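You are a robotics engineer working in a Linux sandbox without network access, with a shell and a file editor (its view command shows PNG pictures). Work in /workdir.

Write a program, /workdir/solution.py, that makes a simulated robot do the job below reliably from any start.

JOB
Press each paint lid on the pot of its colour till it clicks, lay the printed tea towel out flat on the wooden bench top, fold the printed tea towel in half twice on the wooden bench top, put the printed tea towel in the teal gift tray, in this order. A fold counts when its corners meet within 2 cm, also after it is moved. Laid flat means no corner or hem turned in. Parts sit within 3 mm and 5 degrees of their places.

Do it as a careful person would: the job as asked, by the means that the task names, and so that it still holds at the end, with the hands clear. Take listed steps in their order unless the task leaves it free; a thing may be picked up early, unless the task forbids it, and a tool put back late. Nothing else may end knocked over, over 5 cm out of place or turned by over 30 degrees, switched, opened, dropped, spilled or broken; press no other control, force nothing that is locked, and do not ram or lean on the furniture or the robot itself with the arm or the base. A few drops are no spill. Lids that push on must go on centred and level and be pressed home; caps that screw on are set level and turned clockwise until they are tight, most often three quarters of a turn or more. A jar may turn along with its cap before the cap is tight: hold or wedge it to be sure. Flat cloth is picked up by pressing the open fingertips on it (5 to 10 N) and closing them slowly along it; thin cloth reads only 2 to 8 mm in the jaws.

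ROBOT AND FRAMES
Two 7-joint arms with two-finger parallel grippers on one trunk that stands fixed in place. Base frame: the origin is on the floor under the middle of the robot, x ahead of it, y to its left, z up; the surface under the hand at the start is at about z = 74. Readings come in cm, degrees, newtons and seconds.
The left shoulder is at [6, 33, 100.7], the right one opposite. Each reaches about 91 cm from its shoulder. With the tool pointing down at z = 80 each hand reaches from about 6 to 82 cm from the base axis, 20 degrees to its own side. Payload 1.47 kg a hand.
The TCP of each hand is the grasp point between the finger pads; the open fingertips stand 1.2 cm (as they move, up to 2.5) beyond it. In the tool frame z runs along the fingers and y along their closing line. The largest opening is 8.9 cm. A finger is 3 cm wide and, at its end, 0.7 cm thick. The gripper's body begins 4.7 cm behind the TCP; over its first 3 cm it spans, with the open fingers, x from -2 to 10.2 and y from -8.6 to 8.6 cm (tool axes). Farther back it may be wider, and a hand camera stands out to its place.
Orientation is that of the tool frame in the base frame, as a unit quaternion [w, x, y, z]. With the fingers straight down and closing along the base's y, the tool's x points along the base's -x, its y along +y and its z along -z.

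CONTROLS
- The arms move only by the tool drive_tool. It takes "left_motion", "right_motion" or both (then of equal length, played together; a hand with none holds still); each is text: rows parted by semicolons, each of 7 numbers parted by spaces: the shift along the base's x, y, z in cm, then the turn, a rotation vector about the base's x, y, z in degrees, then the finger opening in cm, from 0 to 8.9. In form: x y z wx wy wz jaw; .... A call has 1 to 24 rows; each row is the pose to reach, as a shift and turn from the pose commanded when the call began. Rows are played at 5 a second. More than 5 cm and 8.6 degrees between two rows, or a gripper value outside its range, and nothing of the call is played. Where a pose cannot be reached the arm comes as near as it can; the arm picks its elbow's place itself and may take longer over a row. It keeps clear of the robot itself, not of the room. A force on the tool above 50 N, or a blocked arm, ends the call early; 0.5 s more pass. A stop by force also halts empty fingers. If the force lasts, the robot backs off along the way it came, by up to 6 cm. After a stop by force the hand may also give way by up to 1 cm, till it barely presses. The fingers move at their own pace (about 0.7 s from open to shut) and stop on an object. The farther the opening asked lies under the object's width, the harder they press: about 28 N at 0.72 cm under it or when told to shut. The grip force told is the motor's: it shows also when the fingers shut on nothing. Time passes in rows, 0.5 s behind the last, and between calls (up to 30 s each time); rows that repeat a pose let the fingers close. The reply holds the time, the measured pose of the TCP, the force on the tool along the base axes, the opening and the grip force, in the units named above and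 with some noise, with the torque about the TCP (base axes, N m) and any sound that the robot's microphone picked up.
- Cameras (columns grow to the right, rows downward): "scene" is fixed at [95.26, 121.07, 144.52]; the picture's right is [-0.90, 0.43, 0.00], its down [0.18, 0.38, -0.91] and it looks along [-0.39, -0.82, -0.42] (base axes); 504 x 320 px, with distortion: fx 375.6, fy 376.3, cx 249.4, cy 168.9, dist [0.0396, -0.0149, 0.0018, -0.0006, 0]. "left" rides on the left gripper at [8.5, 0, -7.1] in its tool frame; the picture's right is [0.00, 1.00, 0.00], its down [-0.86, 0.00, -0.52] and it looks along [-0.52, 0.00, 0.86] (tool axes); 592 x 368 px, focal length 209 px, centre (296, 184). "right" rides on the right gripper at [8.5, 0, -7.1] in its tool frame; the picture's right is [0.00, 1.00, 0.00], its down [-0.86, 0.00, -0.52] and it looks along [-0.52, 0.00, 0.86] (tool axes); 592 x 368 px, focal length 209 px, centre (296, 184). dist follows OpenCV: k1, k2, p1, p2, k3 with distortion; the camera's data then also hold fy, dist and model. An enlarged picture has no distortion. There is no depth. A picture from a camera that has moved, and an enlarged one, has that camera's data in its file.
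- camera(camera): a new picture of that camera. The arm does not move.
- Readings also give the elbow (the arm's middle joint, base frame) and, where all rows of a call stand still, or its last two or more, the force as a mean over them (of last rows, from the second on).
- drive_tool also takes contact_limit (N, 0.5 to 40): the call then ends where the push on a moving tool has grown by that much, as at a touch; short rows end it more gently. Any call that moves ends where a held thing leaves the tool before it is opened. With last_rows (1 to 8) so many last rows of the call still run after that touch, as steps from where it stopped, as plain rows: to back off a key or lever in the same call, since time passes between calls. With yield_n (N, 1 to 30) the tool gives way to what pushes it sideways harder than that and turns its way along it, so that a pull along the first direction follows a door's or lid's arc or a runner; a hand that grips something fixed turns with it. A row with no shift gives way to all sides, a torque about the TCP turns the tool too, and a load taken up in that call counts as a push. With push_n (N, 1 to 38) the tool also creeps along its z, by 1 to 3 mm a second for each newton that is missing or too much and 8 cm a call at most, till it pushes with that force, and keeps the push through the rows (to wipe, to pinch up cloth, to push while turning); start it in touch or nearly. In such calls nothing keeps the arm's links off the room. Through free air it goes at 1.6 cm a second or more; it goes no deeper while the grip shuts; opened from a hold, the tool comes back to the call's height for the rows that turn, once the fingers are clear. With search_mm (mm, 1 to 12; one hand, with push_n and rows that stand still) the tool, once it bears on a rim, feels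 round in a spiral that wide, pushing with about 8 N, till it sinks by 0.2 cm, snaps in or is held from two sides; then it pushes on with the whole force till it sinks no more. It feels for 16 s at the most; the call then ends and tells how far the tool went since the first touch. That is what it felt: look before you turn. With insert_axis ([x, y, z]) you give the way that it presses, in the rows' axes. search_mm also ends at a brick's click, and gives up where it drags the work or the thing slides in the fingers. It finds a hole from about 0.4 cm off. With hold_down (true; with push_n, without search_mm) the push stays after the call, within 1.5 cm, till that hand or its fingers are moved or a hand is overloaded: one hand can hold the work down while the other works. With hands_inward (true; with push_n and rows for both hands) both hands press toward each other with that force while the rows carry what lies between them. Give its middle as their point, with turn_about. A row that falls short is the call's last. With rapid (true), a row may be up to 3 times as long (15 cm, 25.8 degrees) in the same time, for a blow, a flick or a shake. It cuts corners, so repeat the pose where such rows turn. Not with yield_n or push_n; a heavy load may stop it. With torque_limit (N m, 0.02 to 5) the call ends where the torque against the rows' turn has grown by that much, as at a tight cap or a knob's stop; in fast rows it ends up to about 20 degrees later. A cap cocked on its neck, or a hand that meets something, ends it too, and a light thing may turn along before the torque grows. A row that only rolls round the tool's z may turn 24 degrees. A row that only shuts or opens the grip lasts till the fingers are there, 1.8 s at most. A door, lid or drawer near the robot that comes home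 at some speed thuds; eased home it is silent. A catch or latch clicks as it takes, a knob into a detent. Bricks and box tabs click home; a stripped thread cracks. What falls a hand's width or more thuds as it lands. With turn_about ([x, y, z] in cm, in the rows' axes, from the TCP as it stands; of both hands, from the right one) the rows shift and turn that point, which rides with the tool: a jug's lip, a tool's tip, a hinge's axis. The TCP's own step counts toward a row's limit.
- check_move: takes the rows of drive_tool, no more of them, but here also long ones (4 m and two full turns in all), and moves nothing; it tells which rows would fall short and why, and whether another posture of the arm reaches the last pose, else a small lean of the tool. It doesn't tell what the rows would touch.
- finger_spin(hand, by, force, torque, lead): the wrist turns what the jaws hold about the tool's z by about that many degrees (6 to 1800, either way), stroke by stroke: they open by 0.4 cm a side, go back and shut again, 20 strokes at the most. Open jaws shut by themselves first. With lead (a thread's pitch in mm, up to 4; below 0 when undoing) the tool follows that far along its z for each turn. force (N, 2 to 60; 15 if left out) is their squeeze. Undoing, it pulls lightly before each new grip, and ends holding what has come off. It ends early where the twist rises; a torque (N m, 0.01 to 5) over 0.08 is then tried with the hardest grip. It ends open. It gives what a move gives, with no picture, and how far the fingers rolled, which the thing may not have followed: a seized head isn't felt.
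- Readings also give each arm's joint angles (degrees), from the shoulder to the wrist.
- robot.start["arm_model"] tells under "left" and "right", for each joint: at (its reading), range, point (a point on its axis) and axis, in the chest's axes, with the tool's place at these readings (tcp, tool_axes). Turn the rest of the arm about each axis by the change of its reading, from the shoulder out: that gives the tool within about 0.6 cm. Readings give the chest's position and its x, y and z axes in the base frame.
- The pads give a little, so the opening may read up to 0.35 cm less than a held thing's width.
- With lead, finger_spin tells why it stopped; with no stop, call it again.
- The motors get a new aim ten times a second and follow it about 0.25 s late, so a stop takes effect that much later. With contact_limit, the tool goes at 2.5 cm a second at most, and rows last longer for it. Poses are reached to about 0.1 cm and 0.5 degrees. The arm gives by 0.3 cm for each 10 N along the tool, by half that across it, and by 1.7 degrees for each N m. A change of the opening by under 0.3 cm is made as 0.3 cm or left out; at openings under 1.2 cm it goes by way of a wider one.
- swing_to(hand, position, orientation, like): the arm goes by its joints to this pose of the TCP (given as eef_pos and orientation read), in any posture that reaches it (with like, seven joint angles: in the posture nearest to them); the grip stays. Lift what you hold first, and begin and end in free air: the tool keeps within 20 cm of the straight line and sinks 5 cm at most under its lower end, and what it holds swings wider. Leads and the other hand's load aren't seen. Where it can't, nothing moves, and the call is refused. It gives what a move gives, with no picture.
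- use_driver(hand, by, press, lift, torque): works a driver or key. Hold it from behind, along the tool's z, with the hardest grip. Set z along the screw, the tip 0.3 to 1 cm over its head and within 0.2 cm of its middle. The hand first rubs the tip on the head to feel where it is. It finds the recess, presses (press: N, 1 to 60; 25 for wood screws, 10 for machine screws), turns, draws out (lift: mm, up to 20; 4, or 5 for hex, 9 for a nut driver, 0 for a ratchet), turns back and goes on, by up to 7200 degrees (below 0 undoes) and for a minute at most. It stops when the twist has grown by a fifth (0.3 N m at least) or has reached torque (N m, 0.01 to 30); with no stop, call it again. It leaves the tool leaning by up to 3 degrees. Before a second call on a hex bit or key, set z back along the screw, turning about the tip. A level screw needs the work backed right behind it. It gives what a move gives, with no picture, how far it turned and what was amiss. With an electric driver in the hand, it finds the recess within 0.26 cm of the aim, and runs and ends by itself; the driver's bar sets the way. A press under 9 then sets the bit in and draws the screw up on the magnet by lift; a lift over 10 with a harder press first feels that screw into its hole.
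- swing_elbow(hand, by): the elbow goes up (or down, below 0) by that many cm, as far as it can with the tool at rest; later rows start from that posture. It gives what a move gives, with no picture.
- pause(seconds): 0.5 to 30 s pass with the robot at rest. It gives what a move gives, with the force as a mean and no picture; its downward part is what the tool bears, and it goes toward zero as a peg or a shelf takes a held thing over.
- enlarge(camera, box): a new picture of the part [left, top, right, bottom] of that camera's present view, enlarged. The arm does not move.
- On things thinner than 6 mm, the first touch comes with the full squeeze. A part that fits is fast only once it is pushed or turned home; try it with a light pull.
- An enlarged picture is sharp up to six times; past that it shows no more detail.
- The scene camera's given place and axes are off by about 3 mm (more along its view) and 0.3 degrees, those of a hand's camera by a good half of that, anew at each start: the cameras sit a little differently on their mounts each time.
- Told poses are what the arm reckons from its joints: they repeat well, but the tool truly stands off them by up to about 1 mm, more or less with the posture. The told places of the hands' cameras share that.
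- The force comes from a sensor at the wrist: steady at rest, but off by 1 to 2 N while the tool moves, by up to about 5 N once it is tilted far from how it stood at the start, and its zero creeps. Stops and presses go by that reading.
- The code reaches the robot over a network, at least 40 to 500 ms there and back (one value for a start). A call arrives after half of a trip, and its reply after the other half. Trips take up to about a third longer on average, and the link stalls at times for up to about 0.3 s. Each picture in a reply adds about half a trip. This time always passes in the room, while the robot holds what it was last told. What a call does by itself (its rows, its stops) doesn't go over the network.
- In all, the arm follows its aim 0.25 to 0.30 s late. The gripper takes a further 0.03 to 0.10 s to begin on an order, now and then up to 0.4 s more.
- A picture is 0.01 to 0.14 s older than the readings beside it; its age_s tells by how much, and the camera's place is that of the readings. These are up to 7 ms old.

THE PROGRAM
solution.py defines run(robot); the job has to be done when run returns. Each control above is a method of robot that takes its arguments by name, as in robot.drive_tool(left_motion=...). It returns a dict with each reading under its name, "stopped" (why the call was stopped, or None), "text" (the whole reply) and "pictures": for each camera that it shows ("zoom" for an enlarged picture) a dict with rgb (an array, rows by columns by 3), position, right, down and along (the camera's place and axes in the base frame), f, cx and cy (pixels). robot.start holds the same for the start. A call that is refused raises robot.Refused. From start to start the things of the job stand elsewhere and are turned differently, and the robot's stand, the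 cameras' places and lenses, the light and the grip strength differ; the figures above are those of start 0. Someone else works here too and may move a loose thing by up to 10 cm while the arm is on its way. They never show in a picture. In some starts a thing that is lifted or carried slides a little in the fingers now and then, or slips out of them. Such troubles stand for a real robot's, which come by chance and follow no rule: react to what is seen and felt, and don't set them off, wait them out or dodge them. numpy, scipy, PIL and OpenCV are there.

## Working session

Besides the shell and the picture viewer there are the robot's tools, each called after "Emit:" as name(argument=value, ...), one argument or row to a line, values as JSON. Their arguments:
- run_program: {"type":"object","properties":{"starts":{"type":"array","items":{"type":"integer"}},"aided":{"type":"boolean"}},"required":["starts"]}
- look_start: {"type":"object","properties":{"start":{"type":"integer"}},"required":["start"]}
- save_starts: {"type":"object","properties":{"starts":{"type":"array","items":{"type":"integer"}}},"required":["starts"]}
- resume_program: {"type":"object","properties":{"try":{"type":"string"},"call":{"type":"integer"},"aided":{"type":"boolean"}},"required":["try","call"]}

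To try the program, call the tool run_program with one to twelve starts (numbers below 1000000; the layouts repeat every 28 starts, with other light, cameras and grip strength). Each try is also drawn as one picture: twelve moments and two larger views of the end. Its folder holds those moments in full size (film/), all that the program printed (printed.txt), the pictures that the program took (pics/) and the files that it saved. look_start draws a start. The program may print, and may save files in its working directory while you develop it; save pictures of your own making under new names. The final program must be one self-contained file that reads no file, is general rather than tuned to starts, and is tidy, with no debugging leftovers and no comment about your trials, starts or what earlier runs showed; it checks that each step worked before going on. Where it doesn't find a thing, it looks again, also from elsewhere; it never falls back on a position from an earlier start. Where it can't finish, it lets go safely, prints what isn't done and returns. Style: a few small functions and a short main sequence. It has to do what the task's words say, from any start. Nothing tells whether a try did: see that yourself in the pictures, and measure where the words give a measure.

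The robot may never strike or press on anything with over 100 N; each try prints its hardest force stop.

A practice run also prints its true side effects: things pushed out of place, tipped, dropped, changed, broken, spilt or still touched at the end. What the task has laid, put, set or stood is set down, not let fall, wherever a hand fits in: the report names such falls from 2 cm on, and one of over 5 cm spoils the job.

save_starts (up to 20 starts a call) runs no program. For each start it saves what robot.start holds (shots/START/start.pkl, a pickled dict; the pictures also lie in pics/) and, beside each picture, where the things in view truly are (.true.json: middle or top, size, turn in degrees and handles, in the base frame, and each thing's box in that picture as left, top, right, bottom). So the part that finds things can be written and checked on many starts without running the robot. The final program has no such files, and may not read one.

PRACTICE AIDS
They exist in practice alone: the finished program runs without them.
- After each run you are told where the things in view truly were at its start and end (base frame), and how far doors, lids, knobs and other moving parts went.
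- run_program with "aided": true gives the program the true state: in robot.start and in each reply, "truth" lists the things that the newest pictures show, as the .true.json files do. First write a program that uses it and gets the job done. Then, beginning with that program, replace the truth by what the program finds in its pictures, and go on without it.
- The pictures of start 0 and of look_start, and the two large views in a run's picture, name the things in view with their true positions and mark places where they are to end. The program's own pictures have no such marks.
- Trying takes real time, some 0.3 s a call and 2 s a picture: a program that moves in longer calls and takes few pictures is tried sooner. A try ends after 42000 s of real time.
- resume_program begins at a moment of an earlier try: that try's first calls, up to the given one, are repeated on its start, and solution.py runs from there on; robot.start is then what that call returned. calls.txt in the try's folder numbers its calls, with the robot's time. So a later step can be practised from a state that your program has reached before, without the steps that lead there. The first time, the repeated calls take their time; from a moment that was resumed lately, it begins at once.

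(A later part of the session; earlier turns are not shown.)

View /workdir/tmp/a.png

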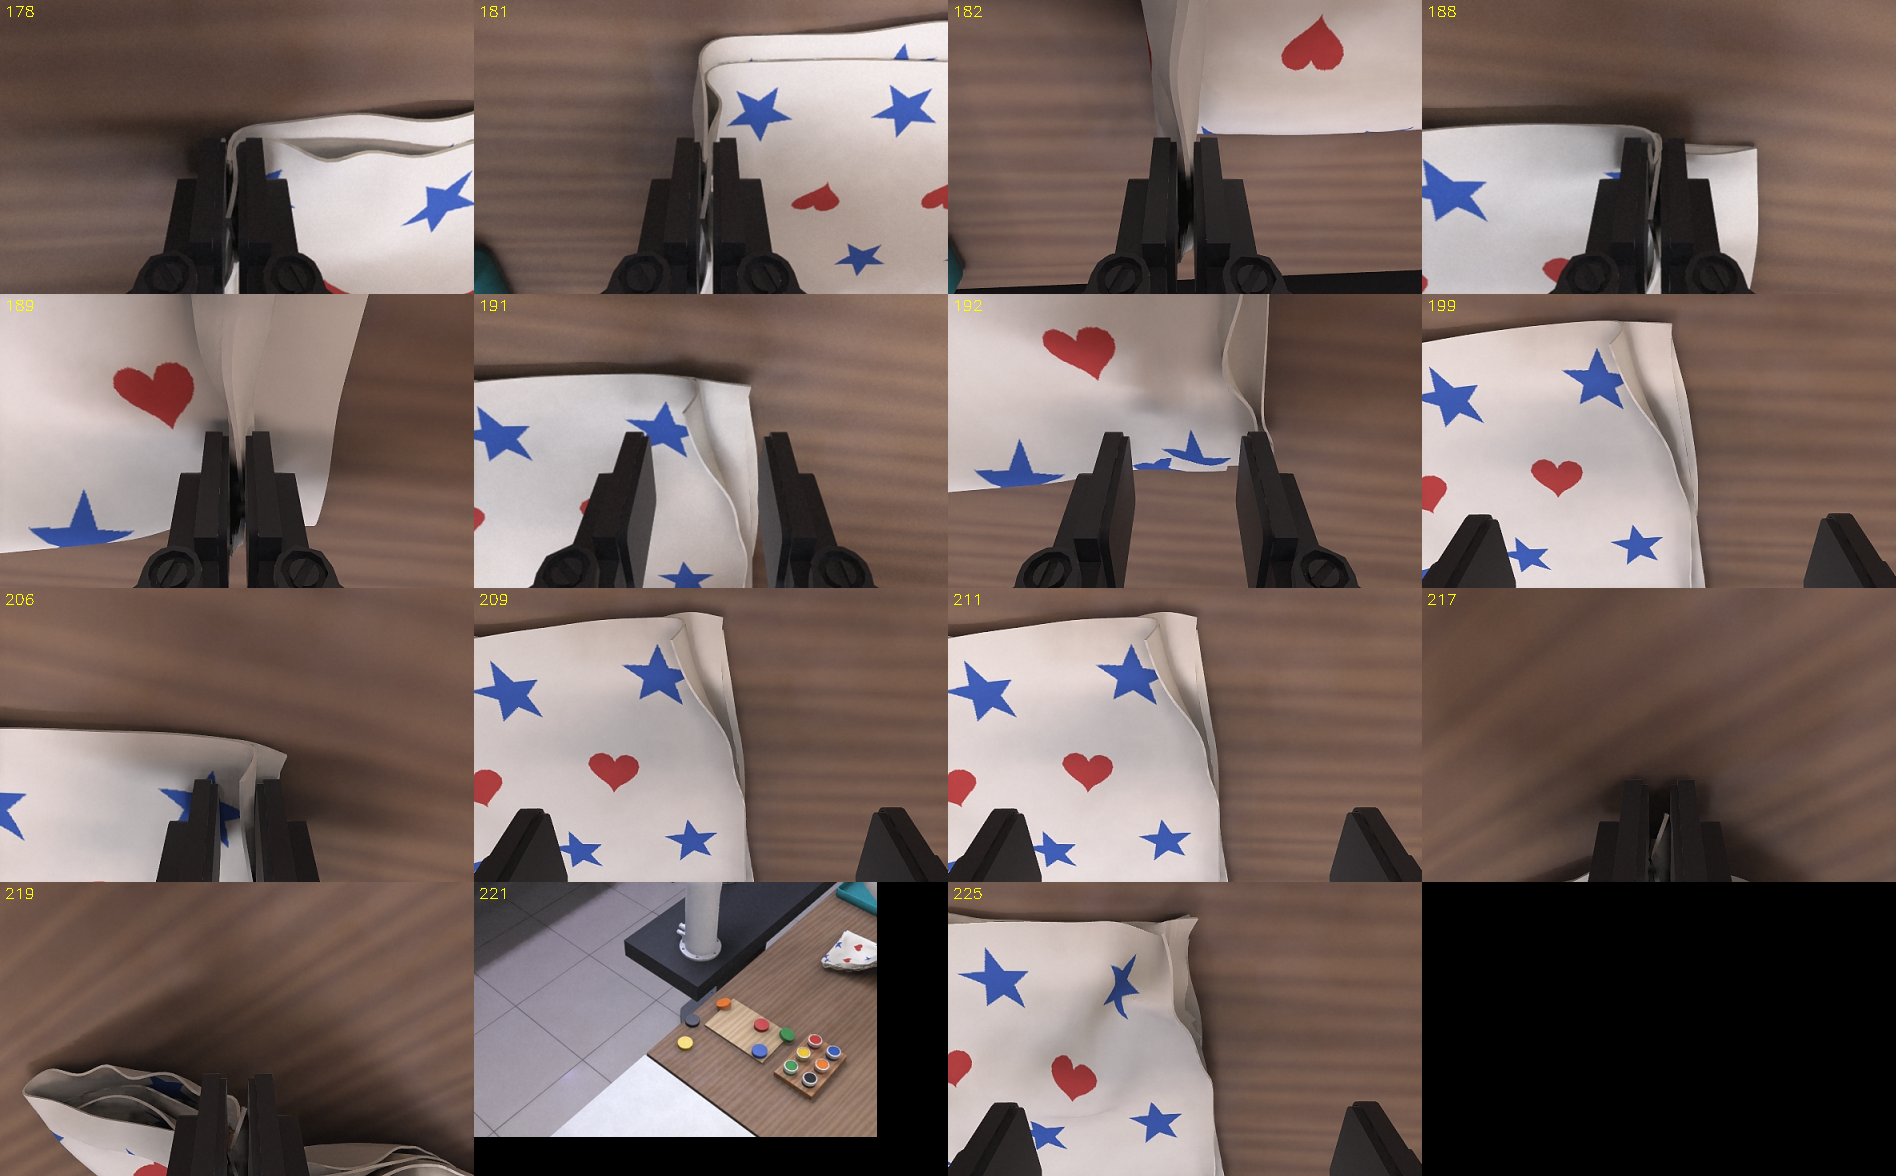

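```bash
cd /workdir && wc -l src/*.py && cat tools/mk.sh
```

```text
   210 src/base.py
   636 src/cloth.py
   130 src/clothsee.py
    73 src/dev.py
    44 src/devcloth.py
    94 src/dry.py
    17 src/e1.py
    57 src/e10.py
   115 src/e11.py
   114 src/e12.py
   119 src/e13.py
   152 src/e14.py
   121 src/e15.py
    10 src/e16.py
    19 src/e17.py
    35 src/e18.py
     9 src/e19.py
    18 src/e2.py
   114 src/e20.py
    12 src/e21.py
    48 src/e22.py
    66 src/e23.py
   132 src/e3.py
   167 src/e4.py
   107 src/e5.py
    22 src/e6.py
    26 src/e7.py
   289 src/e8.py
    25 src/e9.py
    66 src/geom.py
   163 src/lids.py
    92 src/lidsee.py
  3302 total
#!/bin/sh
cd /workdir/src && cat base.py geom.py dev.py lidsee.py lids.py clothsee.py devcloth.py cloth.py $1.py > ../solution.py
```

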